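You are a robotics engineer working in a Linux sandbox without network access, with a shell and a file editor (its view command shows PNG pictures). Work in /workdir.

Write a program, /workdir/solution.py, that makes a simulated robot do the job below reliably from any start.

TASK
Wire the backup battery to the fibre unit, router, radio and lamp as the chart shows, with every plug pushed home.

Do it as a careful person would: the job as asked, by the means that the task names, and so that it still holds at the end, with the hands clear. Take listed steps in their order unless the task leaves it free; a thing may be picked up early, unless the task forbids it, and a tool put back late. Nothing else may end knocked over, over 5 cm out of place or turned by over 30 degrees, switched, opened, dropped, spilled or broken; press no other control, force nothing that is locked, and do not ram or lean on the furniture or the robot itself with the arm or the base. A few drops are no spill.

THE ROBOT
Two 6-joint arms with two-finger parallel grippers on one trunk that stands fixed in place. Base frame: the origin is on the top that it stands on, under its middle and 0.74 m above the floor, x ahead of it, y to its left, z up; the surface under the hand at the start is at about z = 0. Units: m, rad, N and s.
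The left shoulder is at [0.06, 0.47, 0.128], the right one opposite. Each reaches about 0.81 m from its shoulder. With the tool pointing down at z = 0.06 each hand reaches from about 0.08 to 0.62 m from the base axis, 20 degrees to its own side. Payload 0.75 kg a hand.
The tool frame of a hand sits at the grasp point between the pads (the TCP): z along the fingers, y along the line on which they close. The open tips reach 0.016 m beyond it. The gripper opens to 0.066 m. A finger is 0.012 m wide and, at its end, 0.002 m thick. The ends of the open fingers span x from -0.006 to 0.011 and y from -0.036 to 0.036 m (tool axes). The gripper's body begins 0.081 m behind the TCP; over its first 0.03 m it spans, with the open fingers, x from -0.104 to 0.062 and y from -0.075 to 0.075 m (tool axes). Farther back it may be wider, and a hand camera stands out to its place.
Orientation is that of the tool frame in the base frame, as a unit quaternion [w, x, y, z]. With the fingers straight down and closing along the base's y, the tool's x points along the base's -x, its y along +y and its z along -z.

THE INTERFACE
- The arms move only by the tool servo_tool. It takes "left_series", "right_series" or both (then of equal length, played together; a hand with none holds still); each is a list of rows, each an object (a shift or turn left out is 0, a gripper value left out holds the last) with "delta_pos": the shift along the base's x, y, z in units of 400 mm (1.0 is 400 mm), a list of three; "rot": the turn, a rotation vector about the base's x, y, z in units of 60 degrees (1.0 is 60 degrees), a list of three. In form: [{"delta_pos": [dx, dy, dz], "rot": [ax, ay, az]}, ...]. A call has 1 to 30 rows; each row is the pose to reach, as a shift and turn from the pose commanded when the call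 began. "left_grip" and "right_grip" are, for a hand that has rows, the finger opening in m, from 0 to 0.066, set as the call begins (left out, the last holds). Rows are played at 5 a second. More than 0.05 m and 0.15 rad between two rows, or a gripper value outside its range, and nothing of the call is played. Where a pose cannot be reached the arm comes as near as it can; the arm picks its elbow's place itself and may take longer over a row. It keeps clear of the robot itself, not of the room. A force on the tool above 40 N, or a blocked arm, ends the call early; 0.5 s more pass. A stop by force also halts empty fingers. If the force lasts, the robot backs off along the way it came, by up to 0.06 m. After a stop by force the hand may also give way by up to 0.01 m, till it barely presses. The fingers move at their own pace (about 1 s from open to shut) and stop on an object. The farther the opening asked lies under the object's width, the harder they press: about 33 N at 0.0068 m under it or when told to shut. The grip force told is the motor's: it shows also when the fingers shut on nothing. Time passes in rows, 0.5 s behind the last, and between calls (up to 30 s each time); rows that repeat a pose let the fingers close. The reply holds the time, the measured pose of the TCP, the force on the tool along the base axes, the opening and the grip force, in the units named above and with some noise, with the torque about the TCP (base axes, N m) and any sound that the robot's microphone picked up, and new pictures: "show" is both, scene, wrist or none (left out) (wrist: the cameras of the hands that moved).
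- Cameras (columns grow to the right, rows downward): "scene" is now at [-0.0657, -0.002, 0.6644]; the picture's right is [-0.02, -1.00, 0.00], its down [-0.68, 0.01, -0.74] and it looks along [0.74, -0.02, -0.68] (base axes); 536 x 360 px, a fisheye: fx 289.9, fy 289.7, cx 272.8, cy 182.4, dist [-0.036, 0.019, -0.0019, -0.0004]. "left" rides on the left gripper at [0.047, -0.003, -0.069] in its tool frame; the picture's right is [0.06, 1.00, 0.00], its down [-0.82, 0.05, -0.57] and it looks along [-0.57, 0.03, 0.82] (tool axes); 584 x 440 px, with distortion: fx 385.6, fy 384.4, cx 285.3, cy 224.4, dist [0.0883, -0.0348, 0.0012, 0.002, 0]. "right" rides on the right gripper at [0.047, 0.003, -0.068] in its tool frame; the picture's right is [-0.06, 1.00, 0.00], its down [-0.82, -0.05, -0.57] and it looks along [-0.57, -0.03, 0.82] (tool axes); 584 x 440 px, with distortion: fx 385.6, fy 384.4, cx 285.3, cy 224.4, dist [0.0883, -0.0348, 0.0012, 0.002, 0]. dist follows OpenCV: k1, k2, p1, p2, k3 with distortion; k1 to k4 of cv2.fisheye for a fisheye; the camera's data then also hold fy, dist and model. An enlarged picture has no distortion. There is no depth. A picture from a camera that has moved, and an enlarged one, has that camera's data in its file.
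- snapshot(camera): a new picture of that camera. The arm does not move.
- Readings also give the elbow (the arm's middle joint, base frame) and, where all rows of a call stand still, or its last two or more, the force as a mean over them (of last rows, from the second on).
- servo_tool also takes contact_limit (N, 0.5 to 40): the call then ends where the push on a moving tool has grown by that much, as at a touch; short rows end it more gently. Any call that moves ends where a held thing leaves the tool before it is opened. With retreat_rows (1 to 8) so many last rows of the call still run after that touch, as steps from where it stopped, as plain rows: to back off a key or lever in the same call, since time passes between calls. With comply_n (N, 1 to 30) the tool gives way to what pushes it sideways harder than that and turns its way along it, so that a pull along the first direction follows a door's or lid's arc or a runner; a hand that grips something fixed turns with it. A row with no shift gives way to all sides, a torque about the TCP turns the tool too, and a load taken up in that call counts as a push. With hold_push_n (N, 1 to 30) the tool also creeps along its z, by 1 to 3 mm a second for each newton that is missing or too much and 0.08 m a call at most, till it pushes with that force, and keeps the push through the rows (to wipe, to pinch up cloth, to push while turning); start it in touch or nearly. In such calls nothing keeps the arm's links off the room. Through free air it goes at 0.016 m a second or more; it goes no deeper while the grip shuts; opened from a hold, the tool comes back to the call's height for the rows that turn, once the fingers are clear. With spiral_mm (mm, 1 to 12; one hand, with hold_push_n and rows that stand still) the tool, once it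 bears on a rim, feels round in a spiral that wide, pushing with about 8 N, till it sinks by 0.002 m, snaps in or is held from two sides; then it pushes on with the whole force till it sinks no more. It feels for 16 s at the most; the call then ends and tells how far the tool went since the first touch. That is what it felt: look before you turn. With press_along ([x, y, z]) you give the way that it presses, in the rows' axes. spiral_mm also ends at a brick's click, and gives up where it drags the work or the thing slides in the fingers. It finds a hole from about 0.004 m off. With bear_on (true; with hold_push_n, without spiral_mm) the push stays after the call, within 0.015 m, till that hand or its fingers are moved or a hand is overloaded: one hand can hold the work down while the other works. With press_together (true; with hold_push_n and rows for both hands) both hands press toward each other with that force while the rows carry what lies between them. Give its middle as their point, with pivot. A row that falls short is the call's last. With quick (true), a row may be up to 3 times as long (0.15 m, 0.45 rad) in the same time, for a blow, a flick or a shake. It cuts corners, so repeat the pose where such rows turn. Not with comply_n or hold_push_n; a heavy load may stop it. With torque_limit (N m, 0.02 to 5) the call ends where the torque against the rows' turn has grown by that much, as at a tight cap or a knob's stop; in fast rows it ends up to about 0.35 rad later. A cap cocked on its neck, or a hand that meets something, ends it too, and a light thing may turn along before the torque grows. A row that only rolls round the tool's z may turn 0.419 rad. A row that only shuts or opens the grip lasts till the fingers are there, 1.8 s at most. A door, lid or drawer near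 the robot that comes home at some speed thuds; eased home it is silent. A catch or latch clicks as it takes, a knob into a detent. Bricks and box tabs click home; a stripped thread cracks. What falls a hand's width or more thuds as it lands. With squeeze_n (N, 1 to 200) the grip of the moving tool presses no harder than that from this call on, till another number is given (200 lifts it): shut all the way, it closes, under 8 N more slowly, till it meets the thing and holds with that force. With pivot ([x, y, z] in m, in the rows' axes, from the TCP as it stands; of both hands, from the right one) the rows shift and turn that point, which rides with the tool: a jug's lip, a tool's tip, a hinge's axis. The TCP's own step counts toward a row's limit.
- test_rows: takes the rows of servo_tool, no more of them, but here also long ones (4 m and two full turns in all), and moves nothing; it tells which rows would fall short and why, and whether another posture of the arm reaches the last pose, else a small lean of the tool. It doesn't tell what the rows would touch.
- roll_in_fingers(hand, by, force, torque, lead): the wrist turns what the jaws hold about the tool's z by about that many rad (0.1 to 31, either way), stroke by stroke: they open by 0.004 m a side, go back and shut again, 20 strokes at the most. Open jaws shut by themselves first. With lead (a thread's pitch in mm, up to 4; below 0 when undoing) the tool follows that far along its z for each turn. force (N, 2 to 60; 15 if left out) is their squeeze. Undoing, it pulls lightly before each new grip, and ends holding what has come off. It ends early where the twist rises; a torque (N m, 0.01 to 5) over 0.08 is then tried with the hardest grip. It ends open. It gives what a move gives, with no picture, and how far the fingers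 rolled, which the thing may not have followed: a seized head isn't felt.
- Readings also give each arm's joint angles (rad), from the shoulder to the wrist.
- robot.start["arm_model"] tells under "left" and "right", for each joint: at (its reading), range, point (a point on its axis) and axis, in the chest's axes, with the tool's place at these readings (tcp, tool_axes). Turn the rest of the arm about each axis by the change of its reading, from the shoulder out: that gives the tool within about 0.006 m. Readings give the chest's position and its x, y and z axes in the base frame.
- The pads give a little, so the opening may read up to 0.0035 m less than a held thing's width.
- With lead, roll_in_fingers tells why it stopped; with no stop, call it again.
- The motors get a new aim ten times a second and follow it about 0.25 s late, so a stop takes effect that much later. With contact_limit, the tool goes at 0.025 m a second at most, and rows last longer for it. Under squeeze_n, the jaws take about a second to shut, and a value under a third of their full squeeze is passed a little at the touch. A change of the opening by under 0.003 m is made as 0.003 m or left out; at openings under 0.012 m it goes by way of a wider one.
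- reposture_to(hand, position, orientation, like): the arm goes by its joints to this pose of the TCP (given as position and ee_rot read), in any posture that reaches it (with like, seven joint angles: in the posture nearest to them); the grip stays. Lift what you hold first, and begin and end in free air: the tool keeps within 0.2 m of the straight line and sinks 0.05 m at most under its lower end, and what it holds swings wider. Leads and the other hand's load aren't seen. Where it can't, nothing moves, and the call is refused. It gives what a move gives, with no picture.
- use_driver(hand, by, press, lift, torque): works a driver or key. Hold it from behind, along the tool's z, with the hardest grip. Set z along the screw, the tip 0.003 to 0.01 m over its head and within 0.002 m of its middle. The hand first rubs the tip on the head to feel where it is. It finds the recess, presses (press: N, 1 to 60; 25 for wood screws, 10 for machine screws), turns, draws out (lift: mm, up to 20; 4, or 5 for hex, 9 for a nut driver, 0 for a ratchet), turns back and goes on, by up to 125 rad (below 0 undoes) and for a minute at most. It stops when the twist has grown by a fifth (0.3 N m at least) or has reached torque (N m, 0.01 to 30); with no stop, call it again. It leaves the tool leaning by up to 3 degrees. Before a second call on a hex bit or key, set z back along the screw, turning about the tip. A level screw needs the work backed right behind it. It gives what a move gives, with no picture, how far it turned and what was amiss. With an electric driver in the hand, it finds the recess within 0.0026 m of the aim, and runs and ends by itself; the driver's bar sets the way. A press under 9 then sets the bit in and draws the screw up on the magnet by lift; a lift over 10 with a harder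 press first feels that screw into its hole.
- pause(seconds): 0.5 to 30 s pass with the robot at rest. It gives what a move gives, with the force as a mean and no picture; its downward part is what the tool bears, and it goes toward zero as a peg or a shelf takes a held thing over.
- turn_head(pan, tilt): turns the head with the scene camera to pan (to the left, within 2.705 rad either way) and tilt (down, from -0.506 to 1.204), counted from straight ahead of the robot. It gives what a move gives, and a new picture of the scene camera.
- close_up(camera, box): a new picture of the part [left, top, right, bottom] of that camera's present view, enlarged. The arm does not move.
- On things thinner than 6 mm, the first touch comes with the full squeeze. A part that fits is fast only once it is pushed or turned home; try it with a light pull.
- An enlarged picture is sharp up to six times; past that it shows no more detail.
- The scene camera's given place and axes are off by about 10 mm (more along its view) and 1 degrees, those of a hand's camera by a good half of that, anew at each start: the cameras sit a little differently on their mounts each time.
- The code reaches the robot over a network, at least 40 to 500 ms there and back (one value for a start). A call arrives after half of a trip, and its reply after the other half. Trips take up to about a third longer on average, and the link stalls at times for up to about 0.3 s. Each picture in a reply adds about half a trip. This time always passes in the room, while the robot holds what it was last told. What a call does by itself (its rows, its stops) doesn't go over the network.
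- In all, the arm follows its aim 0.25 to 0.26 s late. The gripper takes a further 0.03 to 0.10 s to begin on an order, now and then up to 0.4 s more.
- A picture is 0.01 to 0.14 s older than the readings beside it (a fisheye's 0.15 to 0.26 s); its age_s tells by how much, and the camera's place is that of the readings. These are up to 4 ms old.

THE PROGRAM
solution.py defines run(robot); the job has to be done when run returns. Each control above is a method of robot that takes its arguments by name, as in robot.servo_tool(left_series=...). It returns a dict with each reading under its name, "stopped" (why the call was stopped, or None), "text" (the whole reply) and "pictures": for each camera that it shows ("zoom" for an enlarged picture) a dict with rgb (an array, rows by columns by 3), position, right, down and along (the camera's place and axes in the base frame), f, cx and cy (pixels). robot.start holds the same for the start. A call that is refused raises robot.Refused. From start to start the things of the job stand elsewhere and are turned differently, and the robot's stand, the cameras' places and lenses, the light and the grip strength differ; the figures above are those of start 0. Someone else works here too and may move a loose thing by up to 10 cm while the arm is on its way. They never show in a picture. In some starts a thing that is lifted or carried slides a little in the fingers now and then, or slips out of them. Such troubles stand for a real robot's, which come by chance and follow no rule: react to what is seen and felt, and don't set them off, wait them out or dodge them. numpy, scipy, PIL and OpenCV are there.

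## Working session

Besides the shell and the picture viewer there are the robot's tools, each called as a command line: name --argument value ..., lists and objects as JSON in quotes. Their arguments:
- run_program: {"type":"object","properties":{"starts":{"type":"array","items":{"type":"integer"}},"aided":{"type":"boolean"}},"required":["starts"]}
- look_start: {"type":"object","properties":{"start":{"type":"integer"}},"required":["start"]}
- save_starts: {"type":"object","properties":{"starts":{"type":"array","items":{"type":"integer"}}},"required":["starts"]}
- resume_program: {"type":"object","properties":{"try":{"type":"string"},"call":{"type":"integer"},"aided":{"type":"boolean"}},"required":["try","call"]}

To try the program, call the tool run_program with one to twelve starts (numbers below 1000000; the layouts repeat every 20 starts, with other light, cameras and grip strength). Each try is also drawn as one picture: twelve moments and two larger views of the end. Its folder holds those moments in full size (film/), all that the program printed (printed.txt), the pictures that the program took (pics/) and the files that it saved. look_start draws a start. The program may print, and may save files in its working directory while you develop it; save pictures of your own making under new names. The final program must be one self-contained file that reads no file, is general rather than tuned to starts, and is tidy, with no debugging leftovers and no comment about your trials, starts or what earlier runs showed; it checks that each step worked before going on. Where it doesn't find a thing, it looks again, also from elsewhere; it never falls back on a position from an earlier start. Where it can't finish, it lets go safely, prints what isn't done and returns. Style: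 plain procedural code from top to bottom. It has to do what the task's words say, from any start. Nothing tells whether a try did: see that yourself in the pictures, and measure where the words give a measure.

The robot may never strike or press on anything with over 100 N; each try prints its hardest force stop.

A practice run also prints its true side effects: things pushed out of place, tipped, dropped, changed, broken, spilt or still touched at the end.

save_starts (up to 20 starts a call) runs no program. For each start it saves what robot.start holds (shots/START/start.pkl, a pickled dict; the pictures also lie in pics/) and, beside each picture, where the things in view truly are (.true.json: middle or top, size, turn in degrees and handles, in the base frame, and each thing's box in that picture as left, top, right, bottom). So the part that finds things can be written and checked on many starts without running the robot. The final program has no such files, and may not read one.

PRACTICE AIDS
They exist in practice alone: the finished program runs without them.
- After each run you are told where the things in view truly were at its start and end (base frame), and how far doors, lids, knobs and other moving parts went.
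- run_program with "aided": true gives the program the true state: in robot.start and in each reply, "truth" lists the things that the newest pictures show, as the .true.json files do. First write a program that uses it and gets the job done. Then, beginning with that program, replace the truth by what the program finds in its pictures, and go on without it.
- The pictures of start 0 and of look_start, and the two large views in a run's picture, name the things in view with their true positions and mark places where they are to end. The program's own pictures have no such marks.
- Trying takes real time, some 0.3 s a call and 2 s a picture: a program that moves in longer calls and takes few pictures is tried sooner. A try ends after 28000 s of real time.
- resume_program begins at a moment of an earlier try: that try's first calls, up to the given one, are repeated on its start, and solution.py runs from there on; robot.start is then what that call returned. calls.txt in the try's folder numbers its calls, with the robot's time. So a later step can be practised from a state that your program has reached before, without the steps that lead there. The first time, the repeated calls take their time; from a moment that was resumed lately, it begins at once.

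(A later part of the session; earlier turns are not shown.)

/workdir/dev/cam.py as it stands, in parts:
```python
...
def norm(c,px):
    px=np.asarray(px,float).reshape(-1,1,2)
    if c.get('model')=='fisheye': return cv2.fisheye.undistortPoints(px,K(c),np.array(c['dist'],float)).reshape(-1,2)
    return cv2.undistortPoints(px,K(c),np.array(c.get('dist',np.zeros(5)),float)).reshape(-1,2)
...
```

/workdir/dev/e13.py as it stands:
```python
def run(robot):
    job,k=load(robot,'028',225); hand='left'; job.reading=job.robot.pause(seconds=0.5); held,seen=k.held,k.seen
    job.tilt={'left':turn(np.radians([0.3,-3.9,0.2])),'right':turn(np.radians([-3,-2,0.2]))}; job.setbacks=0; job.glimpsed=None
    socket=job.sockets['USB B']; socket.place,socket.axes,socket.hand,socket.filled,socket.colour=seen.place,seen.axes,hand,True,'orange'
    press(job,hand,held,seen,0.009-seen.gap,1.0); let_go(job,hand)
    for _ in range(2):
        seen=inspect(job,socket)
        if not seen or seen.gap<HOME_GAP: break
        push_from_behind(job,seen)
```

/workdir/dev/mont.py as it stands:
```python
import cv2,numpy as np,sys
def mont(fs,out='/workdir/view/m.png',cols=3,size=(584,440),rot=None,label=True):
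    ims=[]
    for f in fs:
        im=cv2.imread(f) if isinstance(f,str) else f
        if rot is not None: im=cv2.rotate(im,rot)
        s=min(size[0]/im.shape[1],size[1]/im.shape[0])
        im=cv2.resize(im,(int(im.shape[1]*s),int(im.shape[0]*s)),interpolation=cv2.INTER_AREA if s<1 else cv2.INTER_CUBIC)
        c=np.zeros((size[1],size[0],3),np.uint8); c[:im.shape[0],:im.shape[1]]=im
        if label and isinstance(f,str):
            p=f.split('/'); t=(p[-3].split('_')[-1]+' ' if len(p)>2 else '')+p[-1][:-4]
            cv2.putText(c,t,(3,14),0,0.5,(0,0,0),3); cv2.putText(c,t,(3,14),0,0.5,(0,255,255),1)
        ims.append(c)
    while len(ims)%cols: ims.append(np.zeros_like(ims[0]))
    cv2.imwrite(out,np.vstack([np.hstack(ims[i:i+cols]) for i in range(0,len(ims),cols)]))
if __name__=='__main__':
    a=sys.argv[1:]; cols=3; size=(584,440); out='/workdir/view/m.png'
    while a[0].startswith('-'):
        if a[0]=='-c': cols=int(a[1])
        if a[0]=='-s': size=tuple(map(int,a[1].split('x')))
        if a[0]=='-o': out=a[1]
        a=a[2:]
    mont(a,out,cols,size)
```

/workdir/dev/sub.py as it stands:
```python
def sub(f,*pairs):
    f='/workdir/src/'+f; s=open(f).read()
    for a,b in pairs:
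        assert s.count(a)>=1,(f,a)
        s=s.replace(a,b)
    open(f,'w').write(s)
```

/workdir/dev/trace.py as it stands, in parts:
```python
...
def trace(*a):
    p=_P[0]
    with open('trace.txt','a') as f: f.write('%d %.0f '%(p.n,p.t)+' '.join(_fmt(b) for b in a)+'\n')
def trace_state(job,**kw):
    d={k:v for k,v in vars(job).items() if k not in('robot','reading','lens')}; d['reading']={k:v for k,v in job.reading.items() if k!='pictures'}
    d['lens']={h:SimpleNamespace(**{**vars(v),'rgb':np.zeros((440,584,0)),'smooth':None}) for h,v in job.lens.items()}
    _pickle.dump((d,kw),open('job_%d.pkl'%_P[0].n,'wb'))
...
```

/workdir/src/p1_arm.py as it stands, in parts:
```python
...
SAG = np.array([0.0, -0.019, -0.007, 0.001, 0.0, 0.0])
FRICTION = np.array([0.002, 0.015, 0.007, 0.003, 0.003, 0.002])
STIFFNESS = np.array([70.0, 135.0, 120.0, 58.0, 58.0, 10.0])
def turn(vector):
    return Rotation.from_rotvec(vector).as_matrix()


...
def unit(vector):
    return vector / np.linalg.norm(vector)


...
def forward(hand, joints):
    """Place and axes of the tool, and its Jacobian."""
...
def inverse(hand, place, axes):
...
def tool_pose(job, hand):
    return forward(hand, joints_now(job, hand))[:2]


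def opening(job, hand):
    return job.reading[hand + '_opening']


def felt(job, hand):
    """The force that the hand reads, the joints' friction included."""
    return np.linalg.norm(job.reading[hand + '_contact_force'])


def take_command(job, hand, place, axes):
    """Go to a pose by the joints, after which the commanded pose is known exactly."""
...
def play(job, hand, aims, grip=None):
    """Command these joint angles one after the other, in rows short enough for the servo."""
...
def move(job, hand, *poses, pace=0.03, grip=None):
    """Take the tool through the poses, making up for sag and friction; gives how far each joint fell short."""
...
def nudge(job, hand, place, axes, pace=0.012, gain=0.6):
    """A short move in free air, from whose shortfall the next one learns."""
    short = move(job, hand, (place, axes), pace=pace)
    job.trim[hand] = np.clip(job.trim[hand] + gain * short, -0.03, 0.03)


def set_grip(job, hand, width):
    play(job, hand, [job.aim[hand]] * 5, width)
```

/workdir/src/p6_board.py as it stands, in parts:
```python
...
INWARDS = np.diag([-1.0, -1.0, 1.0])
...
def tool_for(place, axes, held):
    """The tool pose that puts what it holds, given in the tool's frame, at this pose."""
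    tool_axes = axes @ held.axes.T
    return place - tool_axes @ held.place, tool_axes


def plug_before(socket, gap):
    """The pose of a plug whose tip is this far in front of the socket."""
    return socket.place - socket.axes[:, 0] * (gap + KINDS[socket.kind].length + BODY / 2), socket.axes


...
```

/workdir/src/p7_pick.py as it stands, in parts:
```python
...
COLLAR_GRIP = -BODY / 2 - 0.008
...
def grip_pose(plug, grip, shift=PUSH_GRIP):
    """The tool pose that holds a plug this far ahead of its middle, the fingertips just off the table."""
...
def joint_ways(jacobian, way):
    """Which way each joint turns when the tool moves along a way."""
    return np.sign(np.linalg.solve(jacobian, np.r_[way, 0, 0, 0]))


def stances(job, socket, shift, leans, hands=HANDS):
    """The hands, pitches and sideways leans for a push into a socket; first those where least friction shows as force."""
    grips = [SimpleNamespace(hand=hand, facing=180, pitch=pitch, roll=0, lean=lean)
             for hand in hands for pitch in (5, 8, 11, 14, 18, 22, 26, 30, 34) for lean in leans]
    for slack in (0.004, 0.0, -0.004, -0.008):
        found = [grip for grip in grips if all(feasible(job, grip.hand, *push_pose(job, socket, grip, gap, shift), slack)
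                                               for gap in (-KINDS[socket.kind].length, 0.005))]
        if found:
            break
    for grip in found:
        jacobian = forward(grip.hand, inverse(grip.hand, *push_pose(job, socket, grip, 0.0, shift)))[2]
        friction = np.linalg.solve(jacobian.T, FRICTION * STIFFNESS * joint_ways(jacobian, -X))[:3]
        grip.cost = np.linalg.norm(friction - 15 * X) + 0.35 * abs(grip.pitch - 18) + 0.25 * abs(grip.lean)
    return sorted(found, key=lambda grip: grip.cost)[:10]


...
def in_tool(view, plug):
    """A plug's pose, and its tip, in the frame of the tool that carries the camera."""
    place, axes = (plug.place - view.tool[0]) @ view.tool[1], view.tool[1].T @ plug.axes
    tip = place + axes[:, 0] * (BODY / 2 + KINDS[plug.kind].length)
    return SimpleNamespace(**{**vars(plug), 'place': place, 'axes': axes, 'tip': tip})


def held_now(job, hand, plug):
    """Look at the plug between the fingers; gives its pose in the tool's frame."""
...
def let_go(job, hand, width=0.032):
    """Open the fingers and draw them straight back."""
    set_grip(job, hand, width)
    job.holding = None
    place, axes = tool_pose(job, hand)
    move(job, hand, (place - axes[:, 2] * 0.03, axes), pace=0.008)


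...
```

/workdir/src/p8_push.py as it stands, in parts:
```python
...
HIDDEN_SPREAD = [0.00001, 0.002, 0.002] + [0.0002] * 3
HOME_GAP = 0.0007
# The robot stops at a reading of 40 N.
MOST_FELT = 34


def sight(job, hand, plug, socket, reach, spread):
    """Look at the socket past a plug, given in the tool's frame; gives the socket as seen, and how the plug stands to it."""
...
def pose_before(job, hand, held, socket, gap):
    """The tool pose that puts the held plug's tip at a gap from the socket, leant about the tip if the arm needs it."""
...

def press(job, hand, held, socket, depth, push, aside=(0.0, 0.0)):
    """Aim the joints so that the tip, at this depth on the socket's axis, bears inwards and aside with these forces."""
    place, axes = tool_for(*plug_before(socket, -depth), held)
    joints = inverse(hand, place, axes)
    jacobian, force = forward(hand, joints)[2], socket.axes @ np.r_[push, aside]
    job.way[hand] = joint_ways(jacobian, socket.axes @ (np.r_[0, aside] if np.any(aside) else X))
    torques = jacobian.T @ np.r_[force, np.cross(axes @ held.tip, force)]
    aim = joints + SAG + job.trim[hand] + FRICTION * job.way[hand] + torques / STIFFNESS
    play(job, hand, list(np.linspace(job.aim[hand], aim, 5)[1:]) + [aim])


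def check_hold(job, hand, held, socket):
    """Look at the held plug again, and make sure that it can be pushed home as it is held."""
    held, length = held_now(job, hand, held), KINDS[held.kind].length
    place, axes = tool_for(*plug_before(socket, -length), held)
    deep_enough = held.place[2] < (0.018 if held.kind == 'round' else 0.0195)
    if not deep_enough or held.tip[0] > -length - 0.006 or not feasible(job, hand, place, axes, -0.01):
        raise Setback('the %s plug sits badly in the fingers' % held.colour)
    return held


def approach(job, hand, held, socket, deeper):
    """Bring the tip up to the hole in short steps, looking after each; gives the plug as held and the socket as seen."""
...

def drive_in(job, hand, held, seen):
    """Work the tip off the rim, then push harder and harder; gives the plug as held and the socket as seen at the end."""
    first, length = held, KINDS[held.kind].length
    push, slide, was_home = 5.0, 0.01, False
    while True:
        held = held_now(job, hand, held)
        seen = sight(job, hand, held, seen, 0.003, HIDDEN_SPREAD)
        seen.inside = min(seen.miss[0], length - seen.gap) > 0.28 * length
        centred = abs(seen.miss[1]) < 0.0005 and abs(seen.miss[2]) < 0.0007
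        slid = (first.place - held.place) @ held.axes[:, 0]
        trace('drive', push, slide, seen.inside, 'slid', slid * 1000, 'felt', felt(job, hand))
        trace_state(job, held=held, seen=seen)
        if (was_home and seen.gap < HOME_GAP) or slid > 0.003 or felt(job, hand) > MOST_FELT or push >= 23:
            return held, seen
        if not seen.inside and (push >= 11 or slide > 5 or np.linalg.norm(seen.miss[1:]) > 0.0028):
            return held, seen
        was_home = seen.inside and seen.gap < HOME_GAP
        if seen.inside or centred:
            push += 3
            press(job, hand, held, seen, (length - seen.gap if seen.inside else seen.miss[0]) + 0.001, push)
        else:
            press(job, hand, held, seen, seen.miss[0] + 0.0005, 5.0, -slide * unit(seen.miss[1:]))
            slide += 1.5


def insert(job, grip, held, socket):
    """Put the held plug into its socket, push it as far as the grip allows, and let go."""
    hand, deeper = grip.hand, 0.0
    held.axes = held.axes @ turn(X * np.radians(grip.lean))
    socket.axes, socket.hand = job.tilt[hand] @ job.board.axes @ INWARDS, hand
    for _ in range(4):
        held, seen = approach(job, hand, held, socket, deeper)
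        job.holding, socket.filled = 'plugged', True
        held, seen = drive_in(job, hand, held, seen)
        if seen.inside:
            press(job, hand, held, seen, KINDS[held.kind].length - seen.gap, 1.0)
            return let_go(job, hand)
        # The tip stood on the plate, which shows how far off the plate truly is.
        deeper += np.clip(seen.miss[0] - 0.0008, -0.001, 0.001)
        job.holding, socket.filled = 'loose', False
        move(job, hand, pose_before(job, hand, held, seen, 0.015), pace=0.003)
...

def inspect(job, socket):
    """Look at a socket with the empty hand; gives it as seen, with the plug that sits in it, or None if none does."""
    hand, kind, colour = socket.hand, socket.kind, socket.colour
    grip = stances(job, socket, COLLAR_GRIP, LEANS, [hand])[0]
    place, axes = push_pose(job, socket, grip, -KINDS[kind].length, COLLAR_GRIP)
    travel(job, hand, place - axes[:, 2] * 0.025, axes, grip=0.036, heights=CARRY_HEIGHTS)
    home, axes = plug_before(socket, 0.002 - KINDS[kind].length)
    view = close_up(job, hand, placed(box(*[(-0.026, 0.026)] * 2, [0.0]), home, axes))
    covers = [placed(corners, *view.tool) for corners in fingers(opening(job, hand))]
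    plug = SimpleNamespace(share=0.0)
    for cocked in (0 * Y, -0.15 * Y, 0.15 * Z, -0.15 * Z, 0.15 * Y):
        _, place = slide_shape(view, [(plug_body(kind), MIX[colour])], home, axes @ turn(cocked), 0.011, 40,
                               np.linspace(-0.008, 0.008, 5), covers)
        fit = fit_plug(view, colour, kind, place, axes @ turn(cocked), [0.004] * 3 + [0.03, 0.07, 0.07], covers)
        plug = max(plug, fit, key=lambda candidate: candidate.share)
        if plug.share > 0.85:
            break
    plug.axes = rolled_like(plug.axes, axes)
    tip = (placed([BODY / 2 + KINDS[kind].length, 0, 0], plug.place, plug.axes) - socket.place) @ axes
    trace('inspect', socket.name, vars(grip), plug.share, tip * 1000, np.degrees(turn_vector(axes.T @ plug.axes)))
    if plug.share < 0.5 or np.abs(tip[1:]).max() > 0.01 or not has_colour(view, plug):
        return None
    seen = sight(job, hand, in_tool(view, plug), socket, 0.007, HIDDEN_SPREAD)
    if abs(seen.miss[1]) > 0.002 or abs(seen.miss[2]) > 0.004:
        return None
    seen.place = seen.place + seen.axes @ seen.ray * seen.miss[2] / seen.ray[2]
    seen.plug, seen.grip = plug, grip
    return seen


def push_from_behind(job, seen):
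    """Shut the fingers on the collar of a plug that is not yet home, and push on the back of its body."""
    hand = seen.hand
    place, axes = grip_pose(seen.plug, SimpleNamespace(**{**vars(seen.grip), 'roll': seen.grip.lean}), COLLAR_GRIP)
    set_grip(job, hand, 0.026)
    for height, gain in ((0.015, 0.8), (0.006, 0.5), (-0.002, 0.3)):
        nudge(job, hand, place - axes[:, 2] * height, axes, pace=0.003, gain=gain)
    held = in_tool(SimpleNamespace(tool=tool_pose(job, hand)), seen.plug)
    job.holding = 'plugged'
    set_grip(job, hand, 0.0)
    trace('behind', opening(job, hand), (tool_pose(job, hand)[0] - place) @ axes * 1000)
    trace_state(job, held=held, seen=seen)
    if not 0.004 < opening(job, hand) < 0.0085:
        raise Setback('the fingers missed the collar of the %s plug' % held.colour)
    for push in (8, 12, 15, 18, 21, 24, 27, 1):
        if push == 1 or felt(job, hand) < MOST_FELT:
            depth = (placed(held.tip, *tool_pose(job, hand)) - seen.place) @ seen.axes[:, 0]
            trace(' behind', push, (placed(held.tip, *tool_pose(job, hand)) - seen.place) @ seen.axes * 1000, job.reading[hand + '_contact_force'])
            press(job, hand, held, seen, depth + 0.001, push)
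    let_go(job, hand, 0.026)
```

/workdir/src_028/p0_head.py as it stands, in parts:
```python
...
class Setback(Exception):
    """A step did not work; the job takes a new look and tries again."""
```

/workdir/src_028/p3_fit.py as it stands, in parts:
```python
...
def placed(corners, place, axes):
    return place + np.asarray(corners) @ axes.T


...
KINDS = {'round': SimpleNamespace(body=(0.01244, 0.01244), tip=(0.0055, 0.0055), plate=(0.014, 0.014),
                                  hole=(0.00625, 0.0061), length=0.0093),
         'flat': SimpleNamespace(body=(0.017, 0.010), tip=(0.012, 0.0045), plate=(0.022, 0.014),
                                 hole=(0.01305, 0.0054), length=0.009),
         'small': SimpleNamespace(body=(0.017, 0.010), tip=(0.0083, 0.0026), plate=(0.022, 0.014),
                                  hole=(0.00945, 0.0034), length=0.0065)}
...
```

```bash
cd /workdir; cat > /tmp/x.py <<'E'
exec(open('/workdir/dev/off.py').read())
for run in ('029','028'):
  S=np.loadtxt('runs/%s_start0/servo.txt'%run); hand='left'
  for r in S:
    p,a,J=forward(hand,r[9:15]); d=r[3:9]-r[9:15]-SAG
    w=-np.linalg.solve(J.T,STIFFNESS*d)
    tau=-J.T@r[15:21]
    print(int(r[0]),'model',np.round(w[:3],1),'read',r[15:18],'tau model',np.round(STIFFNESS*d,2),'tau read',np.round(tau,2))
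E
python3 /tmp/x.py
```

```text
227 model [-0.   2.  -3.6] read [ 4.5 -4.  -5.3] tau model [ 0.76 -1.23 -0.7   0.33  0.51 -0.1 ] tau read [ 0.84 -2.32  0.08  0.41  1.22 -0.08]
228 model [ 0.1 -1.3 -2. ] read [ 2.1 -4.  -2.1] tau model [-0.3  -1.09 -0.42  0.13  0.08 -0.05] tau read [-0.23 -0.91  0.46 -0.01  0.75  0.  ]
229 model [ 1.9 -3.  -4. ] read [ 2.1 -2.7 -5.5] tau model [-0.19 -2.43 -0.79  0.22  0.21  0.07] tau read [ 0.17 -2.42 -0.46  0.23  1.02  0.01]
230 model [-0.3  0.7  2.6] read [-4.3  4.4  1.1] tau model [ 0.08  1.3   0.56  0.35 -0.15  0.01] tau read [-0.38  0.44 -1.09  0.   -1.   -0.04]
233 model [-2.4  2.9  1.5] read [ 2.  -1.7  2.5] tau model [0.05 1.35 0.24 0.34 0.09 0.01] tau read [ 0.23  1.22  1.2  -0.04  0.29  0.04]
234 model [ 10.8 -11.3   0.1] read [ 10.2 -10.8  -0.6] tau model [ 0.19 -2.42  0.93 -0.11 -0.38  0.04] tau read [ 0.96  0.33  3.66 -0.18  2.74  0.02]
235 model [0.  1.  3.3] read [ 0.2 -0.1  3. ] tau model [ 0.29  1.62  0.75  0.1  -0.14  0.01] tau read [-0.03  1.29  0.68 -0.03 -0.22  0.01]
236 model [-3.6  4.2  2.4] read [ 0.6 -1.   3.2] tau model [ 0.05  1.88  0.19  0.57  0.09 -0.05] tau read [-0.13  1.49  1.02 -0.11 -0.02  0.03]
237 model [-3.4  4.5  1.9] read [ 1.2 -0.8  3.2] tau model [ 0.16  1.76  0.15 -0.04  0.12  0.06] tau read [ 0.17  1.5   1.08 -0.06  0.03  0.04]
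238 model [ 3.   7.  -0.6] read [10.1  0.1  0.2] tau model [ 3.84  1.09  0.55  1.42  1.19 -0.05] tau read [ 4.28  0.73  2.07  1.47  1.61 -0.01]
239 model [9.6 4.5 0.4] read [12.7  0.4 -0.7] tau model [ 5.6   1.24  1.78  1.85  1.64 -0.04] tau read [ 5.58  0.69  2.54  1.9   2.29 -0.03]
240 model [13.3  3.7  0.9] read [ 26.7 -10.8   2.4] tau model [ 6.87  1.45  2.52  2.24  2.02 -0.05] tau read [ 8.01  3.09  7.94  2.04  5.4  -0.03]
241 model [13.9  7.2  1.8] read [-2.4  2.5 -0.9] tau model [ 8.31  2.09  2.5   2.57  1.99 -0.19] tau read [-0.22 -0.91 -1.43 -0.03 -0.88 -0.11]
217 model [0.6 6.5 0.9] read [4.5 1.5 1.9] tau model [2.25 1.54 0.41 1.1  0.52 0.02] tau read [2.3  1.19 1.03 1.01 0.39 0.01]
220 model [ 16.3 -13.3  -0.4] read [ 19.  -16.3  -2.4] tau model [ 2.6  -2.21  1.88  1.05  0.53 -0.04] tau read [ 3.48  0.54  5.88  0.98  4.86 -0.05]
223 model [11.7 -3.7 -2.7] read [ 20.7 -15.3  -4. ] tau model [ 3.93 -1.23  1.36  1.36  1.46 -0.11] tau read [ 4.55 -0.14  5.66  1.5   5.09 -0.11]
226 model [12.1 -1.4 -2.4] read [13.5 -5.8 -5.8] tau model [ 4.85 -0.78  1.42  1.66  1.56 -0.14] tau read [ 4.35 -1.46  2.4   1.54  3.23 -0.18]
229 model [18.7 -5.3 -1.2] read [18.7 -6.6 -7.5] tau model [ 6.27 -0.65  2.69  2.5   1.95 -0.08] tau read [ 6.18 -1.93  3.08  2.64  4.12 -0.03]
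```

```bash
cd /workdir; python3 - <<'E'
import sys; sys.path.insert(0,'/workdir/dev')
from sub import sub
sub('p7_pick.py',("np.linalg.norm(friction - 15 * X) + 0.35 * abs(grip.pitch - 18) + 0.25 * abs(grip.lean)","np.linalg.norm(1.5 * friction - 15 * X) + 0.4 * abs(grip.pitch - 18) + 0.2 * abs(grip.lean)"))
sub('p1_arm.py',('''def felt(job, hand):
    """The force that the hand reads, the joints' friction included."""
    return np.linalg.norm(job.reading[hand + '_contact_force'])


''',''))
s=open('src/p8_push.py').read()
a=s.index('def press('); b=s.index('def check_hold(')
s=s[:a]+'''def tip_from(job, hand, held, socket):
    """Where the readings put the held plug's tip, in the socket's axes."""
    return (placed(held.tip, *tool_pose(job, hand)) - socket.place) @ socket.axes


def press(job, hand, held, socket, push, aside=(0.0, 0.0)):
    """Aim the joints so that the tip, on the socket's axis, bears in and aside with these forces; gives whether it may."""
    place, axes = tool_for(*plug_before(socket, -tip_from(job, hand, held, socket)[0] - 0.0001 * min(push, 10)), held)
    joints = inverse(hand, place, axes)
    jacobian, force = forward(hand, joints)[2], socket.axes @ np.r_[push, aside]
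    job.way[hand] = joint_ways(jacobian, socket.axes @ (np.r_[0, aside] if np.any(aside) else X))
    torques = jacobian.T @ np.r_[force, np.cross(axes @ held.tip, force)]
    aim = joints + SAG + job.trim[hand] + FRICTION * job.way[hand] + torques / STIFFNESS
    try:
        play(job, hand, list(np.linspace(job.aim[hand], aim, 5)[1:]) + [aim])
    except Setback:
        if 'left the tool' in job.reading['stopped']:
            raise
        trace('press stopped', push, job.reading['stopped'][:70])
        return False
    return True


'''+s[b:]
a=s.index('def drive_in('); b=s.index('def inspect(')
s=s[:a]+'''def drive_in(job, hand, held, seen):
    """Work the tip off the rim, then push harder and harder; gives the socket as seen at the end."""
    now, length = held, KINDS[held.kind].length
    push, slide, was_home, allowed = 5.0, 0.01, False, True
    while True:
        now = held_now(job, hand, now)
        seen = sight(job, hand, now, seen, 0.003, HIDDEN_SPREAD)
        seen.inside = min(seen.miss[0], length - seen.gap) > 0.28 * length
        centred = abs(seen.miss[1]) < 0.0005 and abs(seen.miss[2]) < 0.0007
        slid = (held.place - now.place) @ held.axes[:, 0]
        trace('drive', push, slide, seen.inside, 'slid', slid * 1000)
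        trace_state(job, held=held, seen=seen)
        if (was_home and seen.gap < HOME_GAP) or slid > 0.003 or push >= 23 or not allowed:
            return seen
        if not seen.inside and (push >= 11 or slide > 5 or np.linalg.norm(seen.miss[1:]) > 0.0028):
            return seen
        was_home = seen.inside and seen.gap < HOME_GAP
        if seen.inside or centred:
            push += 3
            allowed = press(job, hand, held, seen, push)
        else:
            allowed = press(job, hand, held, seen, 5.0, -slide * unit(seen.miss[1:]))
            slide += 1.5


def insert(job, grip, held, socket):
    """Put the held plug into its socket, push it as far as the grip allows, and let go."""
    hand, deeper = grip.hand, 0.0
    held.axes = held.axes @ turn(X * np.radians(grip.lean))
    socket.axes, socket.hand = job.tilt[hand] @ job.board.axes @ INWARDS, hand
    for _ in range(4):
        held, seen = approach(job, hand, held, socket, deeper)
        job.holding, socket.filled = 'plugged', True
        seen = drive_in(job, hand, held, seen)
        press(job, hand, held, seen, 0.0)
        if seen.inside:
            return let_go(job, hand)
        # The tip stood on the plate, which shows how far off the plate truly is.
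        deeper += np.clip(seen.miss[0] - 0.0008, -0.001, 0.001)
        job.holding, socket.filled = 'loose', False
        move(job, hand, pose_before(job, hand, held, seen, 0.015), pace=0.003)
    raise Setback('the %s plug does not find the hole of the %s' % (held.colour, socket.name))


'''+s[b:]
a=s.index('def push_from_behind(')
s=s[:a]+'''def push_from_behind(job, seen):
    """Shut the fingers on the collar of a plug that is not yet home, and push on the back of its body."""
    hand, inwards = seen.hand, seen.axes[:, 0]
    collar = placed(COLLAR_GRIP * X, seen.plug.place, seen.plug.axes)
    straight = SimpleNamespace(**{**vars(seen.plug), 'place': collar - inwards * COLLAR_GRIP, 'axes': seen.axes})
    place, axes = grip_pose(straight, SimpleNamespace(**{**vars(seen.grip), 'roll': seen.grip.lean}), COLLAR_GRIP)
    place = place + axes[:, 2] * 0.001
    set_grip(job, hand, 0.03)
    move(job, hand, (place - inwards * 0.01 - axes[:, 2] * 0.015, axes), (place - inwards * 0.01, axes), pace=0.004)
    for short, gain in ((0.006, 0.7), (0.003, 0.5), (0.0, 0.3)):
        nudge(job, hand, place - inwards * short, axes, pace=0.001, gain=gain)
    held = in_tool(SimpleNamespace(tool=tool_pose(job, hand)), straight)
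    job.holding = 'plugged'
    set_grip(job, hand, 0.0)
    trace('behind', opening(job, hand), (tool_pose(job, hand)[0] - place) @ seen.axes * 1000)
    trace_state(job, held=held, seen=seen)
    if not 0.004 < opening(job, hand) < 0.0085:
        raise Setback('the fingers missed the collar of the %s plug' % held.colour)
    for push in (8, 12, 15, 18, 21, 24, 27):
        off = tip_from(job, hand, held, seen)[1:]
        trace(' behind', push, tip_from(job, hand, held, seen) * 1000, job.reading[hand + '_contact_force'])
        if np.linalg.norm(off) > 0.0015:
            press(job, hand, held, seen, 3.0, -0.5 * unit(off))
            trace('  aside', tip_from(job, hand, held, seen) * 1000, job.reading[hand + '_contact_force'])
        if not press(job, hand, held, seen, push):
            break
    trace(' behind end', tip_from(job, hand, held, seen) * 1000, job.reading[hand + '_contact_force'])
    press(job, hand, held, seen, 0.0)
    let_go(job, hand, 0.026)


'''
s=s.replace("# The robot stops at a reading of 40 N.\nMOST_FELT = 34\n","")
open('src/p8_push.py','w').write(s)
E
sed -i 's/press(job,hand,held,seen,0.009-seen.gap,1.0)/press(job,hand,held,seen,0.0)/' dev/e13.py; dev/b.sh trace.py e13.py
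```

```text
(no output)
```

resume_program --try "028_start0" --call 225

```text
start 0: the program ran to its end; ended at 409 s after 27 calls; force stops 1, the hardest at 40 N; side effects: none; picture: runs/030_start0/film.png
truly, at the start (base frame, m): yellow lead middle [0.447, -0.094, 0.003]; yellow round plug middle [0.478, 0.149, 0.006], turned 7.0 degrees; yellow round plug middle [0.386, -0.333, 0.006], turned 170.0 degrees; blue lead middle [0.4, -0.004, 0.004]; blue round plug middle [0.407, 0.242, 0.006], turned 3.0 degrees; blue round plug middle [0.424, -0.248, 0.006], turned -162.0 degrees; white lead middle [0.516, -0.017, 0.003]; white flat plug middle [0.485, -0.26, 0.005], turned 173.0 degrees; white small flat plug middle [0.548, 0.226, 0.005], turned -7.0 degrees; orange lead middle [0.457, 0.096, 0.003]; orange flat plug middle [0.377, -0.128, 0.005], turned 148.0 degrees
truly, at the end (base frame, m): yellow lead middle [0.479, -0.287, 0.004]; yellow round plug middle [0.464, -0.051, 0.006], turned -13.0 degrees; yellow round plug middle [0.52, -0.525, 0.006], turned -180.0 degrees; blue lead middle [0.454, -0.289, 0.003]; blue round plug middle [0.44, -0.044, 0.007], turned 8.0 degrees; blue round plug middle [0.43, -0.528, 0.006], turned 162.0 degrees; white lead middle [0.449, 0.147, 0.008]; white flat plug middle [0.471, -0.096, 0.007], turned -156.0 degrees; white small flat plug middle [0.432, 0.39, 0.005], turned 13.0 degrees; orange lead middle [0.461, 0.217, 0.01]; orange flat plug middle [0.33, 0.056, 0.043], turned 92.0 degrees
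```

```bash
cd /workdir; cat runs/030_start0/trace.txt
```

```text
231 376 inspect USB B {'hand': 'left', 'facing': 180, 'pitch': 18, 'roll': 0, 'lean': -10, 'cost': np.float64(34.99123012378707)} 0.9729 [3.032 -0.8755 -1.204] [0.019 1.412 1.561]
232 376  sight 0.7474 miss [3.031 -0.097 0.7485] gap 4.61 [0.028 1.413 1.556] at [314.3 48.65 37.39] [-0.4705 -4.447 0.5203] F [1.1 -0.7 3.5]
238 388 behind 0.006 [0.9068 1.129 1.374]
238 388  behind 8 [4.725 -0.036 1.828] [8.6 -10.1 -0.1]
239 390   aside [5.241 -0.551 -0.7741] [5.2 -1.4 4]
240 391  behind 12 [5.492 -2.189 -0.5941] [22.5 -14.4 0.4]
241 393   aside [5.44 -1.434 -0.1267] [-3.7 9.6 0.7]
242 394  behind 15 [8.072 -2.823 -2.17] [24.1 -11.6 -0.5]
243 396   aside [7.939 -2.382 -0.8874] [-4.2 9.9 -0.7]
244 398  behind 18 [8.664 -1.667 -1.051] [32.2 -17.6 0.4]
245 399   aside [8.691 -2.016 -0.7729] [-1.5 6.9 1.2]
246 401 press stopped 18 stopped in row 5 (left hand): the force on the tool passed its limit a
246 401  behind end [9.708 -2.386 -1.075] [-3.5 3.7 0.000]
251 408 inspect USB B {'hand': 'left', 'facing': 180, 'pitch': 18, 'roll': 0, 'lean': -10, 'cost': np.float64(34.99123012378707)} 0.9718 [6.579 -0.1279 -1.175] [0.008 0.4398 2.178]
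252 408  sight 0.6644 miss [6.578 0.2672 1.531] gap 0.4936 [0.014 0.4405 2.175] at [314.3 48.26 36.64] [-0.4739 -4.447 0.5182] F [1 -0.1 3.8]
```

```bash
cd /workdir && ls && ls src dev && wc -l src/* && cat dev/b.sh && cat src/p0_head.py src/p1_arm.py
```

```text
dev
pics
runs
shots
solution.py
src
src_028
start0
view
dev:
a1.py
a2.py
a3.py
a4.py
a5.py
a6.py
a7.py
a8.py
b.sh
ba.pkl
ba.py
cam.py
d1.py
d2.py
d3.py
d4.py
e1.py
e10.py
e11.py
e12.py
e13.py
e2.py
e3.py
e4.py
e5.py
e6.py
e7.py
e8.py
e9.py
fr.py
kin.py
kin2.py
look.py
mk.sh
mont.py
off.py
plot.py
pv.py
sub.py
t1.py
t10.py
t11.py
t12.py
t13.py
t14.py
t15.py
t16.py
t17.py
t18.py
t19.py
t2.py
t20.py
t3.py
t4.py
t5.py
t6.py
t7.py
t8.py
t9.py
trace.py
xj.py
xlib.py
xvis.py

src:
p0_head.py
p1_arm.py
p2_cam.py
p3_fit.py
p4_room.py
p5_table.py
p6_board.py
p7_pick.py
p8_push.py
p9_main.py
   17 src/p0_head.py
  189 src/p1_arm.py
   74 src/p2_cam.py
  173 src/p3_fit.py
   63 src/p4_room.py
  133 src/p5_table.py
  127 src/p6_board.py
  216 src/p7_pick.py
  202 src/p8_push.py
  157 src/p9_main.py
 1351 total
#!/bin/bash
cd /workdir; cat src/p*.py "${@/#/dev/}" > solution.py; python3 -c "exec(open('solution.py').read())" && (python3 -m pyflakes solution.py 2>/dev/null | head; true)
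"""Wire the backup battery to the four devices as the chart shows."""
from itertools import permutations
from types import SimpleNamespace

import cv2
import numpy as np
from scipy.spatial.transform import Rotation

HANDS = ('left', 'right')
SIDE = {'left': 1, 'right': -1}
X, Y, Z = np.eye(3)


class Setback(Exception):
    """A step did not work; the job takes a new look and tries again."""


# ---------------------------------------------------------------- the arms

SHOULDER = np.array([0.06, 0.47, 0.128])
UPPER_ARM = np.array([0.05955, 0.0, 0.3])
FOREARM = 0.3
WRIST_TO_TCP = 0.1993
REACH = 0.599
ARM_RADIUS = 0.031
AERIAL_TIP = np.array([-0.046, 0.229, 0.223])
JOINT_RANGE = np.array([[-3.054, -1.815, 0.035, -3.054, -1.832, -3.054],
                        [3.054, 1.221, 3.106, 3.054, 2.199, 3.054]])
TOOL_ON_WRIST = np.array([[0.0, 0, 1], [0, 1, 0], [-1, 0, 0]])
# A joint rests short of its aim by its sag, and by its friction on the side it came from (rad).
SAG = np.array([0.0, -0.019, -0.007, 0.001, 0.0, 0.0])
FRICTION = np.array([0.002, 0.015, 0.007, 0.003, 0.003, 0.002])
STIFFNESS = np.array([70.0, 135.0, 120.0, 58.0, 58.0, 10.0])


def turn(vector):
    return Rotation.from_rotvec(vector).as_matrix()


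def turn_vector(matrix):
    return Rotation.from_matrix(matrix).as_rotvec()


def unit(vector):
    return vector / np.linalg.norm(vector)


def heading(degrees):
    return np.array([np.cos(np.radians(degrees)), np.sin(np.radians(degrees)), 0.0])


def wrap(degrees):
    return (degrees + 180) % 360 - 180


def hand_axes(yaw, pitch=0.0, roll=0.0):
    """Fingers down, camera side towards yaw, the wrist leant that way by pitch; roll is about the level x."""
    return Rotation.from_euler('ZXY', [yaw, roll, pitch], degrees=True).as_matrix() * [1, -1, -1]


def forward(hand, joints):
    """Place and axes of the tool, and its Jacobian."""
    side = SIDE[hand]
    pivots = np.array([[0, 0, -side], Y, Y, [-side, 0, 0], Y, [-side, 0, 0]], float)
    links = [SHOULDER * [1, side, 1], 0 * X, UPPER_ARM, FOREARM * X, 0 * X, 0 * X]
    place, axes, points, lines = np.zeros(3), np.eye(3), [], []
    for pivot, link, angle in zip(pivots, links, joints - [0, 0, np.pi / 2, 0, 0, 0]):
        place = place + axes @ link
        points.append(place)
        lines.append(axes @ pivot)
        axes = axes @ turn(pivot * angle)
    place = place + axes[:, 0] * WRIST_TO_TCP
    return place, axes @ TOOL_ON_WRIST, np.vstack([np.cross(lines, place - points).T, np.transpose(lines)])


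def wrist_offset(hand, place, axes):
    return place - axes[:, 2] * WRIST_TO_TCP - SHOULDER * [1, SIDE[hand], 1]


def inverse(hand, place, axes):
    side = SIDE[hand]
    wrist = wrist_offset(hand, place, axes)
    upper, bend = np.linalg.norm(UPPER_ARM), np.arctan2(UPPER_ARM[0], UPPER_ARM[2])
    span = min(np.linalg.norm(wrist), upper + FOREARM - 1e-4)
    bearing = np.arctan2(wrist[1], wrist[0])
    rise = np.arctan2(wrist[2], np.hypot(wrist[0], wrist[1]))
    shoulder = np.pi / 2 - rise - bend - np.arccos((upper ** 2 + span ** 2 - FOREARM ** 2) / (2 * upper * span))
    elbow = np.pi + bend - np.arccos((upper ** 2 + FOREARM ** 2 - span ** 2) / (2 * upper * FOREARM))
    rest = turn(Y * (np.pi / 2 - shoulder - elbow)) @ turn(-Z * bearing) @ axes @ TOOL_ON_WRIST.T
    return np.array([-side * bearing, shoulder, elbow, -side * np.arctan2(rest[1, 0], -rest[2, 0]),
                     np.arccos(np.clip(rest[0, 0], -1, 1)), -side * np.arctan2(rest[0, 1], rest[0, 2])])


def reachable(hand, place, axes, slack=0.0, joint_slack=0.04):
    if np.linalg.norm(wrist_offset(hand, place, axes)) > REACH - slack:
        return False
    joints = inverse(hand, place, axes)
    return bool(np.all(joints > JOINT_RANGE[0] + joint_slack) and np.all(joints < JOINT_RANGE[1] - joint_slack))


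def arm_points(job, hand, place, axes):
    """Points along both sides of the arm, in the board's frame, with the known error of the readings taken out."""
    axes = job.tilt[hand].T @ axes
    joints = inverse(hand, place, axes)
    shoulder, wrist = SHOULDER * [1, SIDE[hand], 1], place - axes[:, 2] * WRIST_TO_TCP
    elbow = shoulder + turn(-Z * SIDE[hand] * joints[0]) @ turn(Y * joints[1]) @ UPPER_ARM
    middle = np.r_[np.linspace(shoulder, elbow, 10), np.linspace(elbow, wrist, 30), np.linspace(wrist, place, 6)[1:3]]
    aside = np.outer(np.r_[np.full(10, 0.028), np.linspace(0.028, 0.006, 32)], unit(np.cross(Z, wrist - shoulder)))
    return (np.r_[middle + aside, middle, middle - aside] - job.board.place) @ job.board.axes


def lean_to_reach(job, hand, place, axes):
    """The axes, leant towards the shoulder as far as it takes to reach the place, with the forearm over the aerial."""
    for _ in range(120):
        wrist = wrist_offset(hand, place, axes)
        over_aerial = np.linalg.norm(arm_points(job, hand, place, axes) - AERIAL_TIP, axis=1).min()
        if np.linalg.norm(wrist) <= REACH and over_aerial > ARM_RADIUS + 0.0005:
            break
        axes = turn(0.005 * unit(np.cross(axes[:, 2], wrist))) @ axes
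    return axes


def joints_now(job, hand):
    """The joint readings, which are coarse, refined by the reading of the tool's place."""
    joints = np.delete(job.reading[hand + '_joint angles'], 2)
    place, _, jacobian = forward(hand, joints)
    return joints + np.linalg.pinv(jacobian[:3]) @ (job.reading[hand + '_position'] - place)


def tool_pose(job, hand):
    return forward(hand, joints_now(job, hand))[:2]


def opening(job, hand):
    return job.reading[hand + '_opening']


def take_command(job, hand, place, axes):
    """Go to a pose by the joints, after which the commanded pose is known exactly."""
    x, y, z, w = Rotation.from_matrix(axes).as_quat()
    joints = inverse(hand, place, axes)
    job.reading = job.robot.reposture_to(hand=hand, position=place.tolist(), orientation=[w, x, y, z],
                                         like=np.insert(joints, 2, 0.0).tolist())
    job.aim[hand] = joints


def play(job, hand, aims, grip=None):
    """Command these joint angles one after the other, in rows short enough for the servo."""
    path = [job.aim[hand]]
    for aim in np.clip(aims, JOINT_RANGE[0] + 0.005, JOINT_RANGE[1] - 0.005):
        (place, axes, _), (last_place, last_axes, _) = forward(hand, aim), forward(hand, path[-1])
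        length = max(np.linalg.norm(place - last_place) / 0.04, np.linalg.norm(turn_vector(axes @ last_axes.T)) / 0.13)
        path += list(np.linspace(path[-1], aim, int(length) + 2)[1:])
    for first in range(1, len(path), 22):
        start, start_axes, _ = forward(hand, job.aim[hand])
        rows = []
        for aim in path[first:first + 22]:
            place, axes, _ = forward(hand, aim)
            rows.append({'delta_pos': ((place - start) / 0.4).tolist(),
                         'rot': (turn_vector(axes @ start_axes.T) / (np.pi / 3)).tolist()})
        order = {hand + '_series': rows}
        if grip is not None and first == 1:
            order[hand + '_grip'] = float(grip)
        job.reading = job.robot.servo_tool(**order)
        job.aim[hand] = aim
        trace_servo(job, hand)
        if job.reading['stopped']:
            job.aim[hand] = joints_now(job, hand)
            raise Setback('the %s arm stopped: %s' % (hand, job.reading['stopped']))


def joint_path(job, hand, poses, pace):
    """Joint angles along straight lines from where the tool is through the poses."""
    path = [joints_now(job, hand)]
    for place, axes in poses:
        begin, end = path[-1], inverse(hand, place, lean_to_reach(job, hand, place, axes))
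        start = forward(hand, begin)[0]
        count = int(max(np.linalg.norm(place - start) / pace, np.abs(end - begin)[3:].max() / 0.12)) + 1
        for share in np.arange(1, count + 1) / count:
            blend = begin + share * (end - begin)
            between = start + share * (place - start)
            joints = inverse(hand, between, lean_to_reach(job, hand, between, forward(hand, blend)[1]))
            path.append(joints if np.abs(joints - blend).max() < 1.0 else blend)


def move(job, hand, *poses, pace=0.03, grip=None):
    """Take the tool through the poses, making up for sag and friction; gives how far each joint fell short."""
    path, aims = joint_path(job, hand, poses, pace), []
    for joints, step in zip(path[1:], np.diff(path, axis=0)):
        job.way[hand] = np.where(np.abs(step) > 0.001, np.sign(step), job.way[hand])
        aims.append(joints + SAG + FRICTION * job.way[hand] + job.trim[hand])
    play(job, hand, aims + aims[-1:] * 2, grip)
    return path[-1] - joints_now(job, hand)


def nudge(job, hand, place, axes, pace=0.012, gain=0.6):
    """A short move in free air, from whose shortfall the next one learns."""
    short = move(job, hand, (place, axes), pace=pace)
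    job.trim[hand] = np.clip(job.trim[hand] + gain * short, -0.03, 0.03)


def set_grip(job, hand, width):
    play(job, hand, [job.aim[hand]] * 5, width)
```

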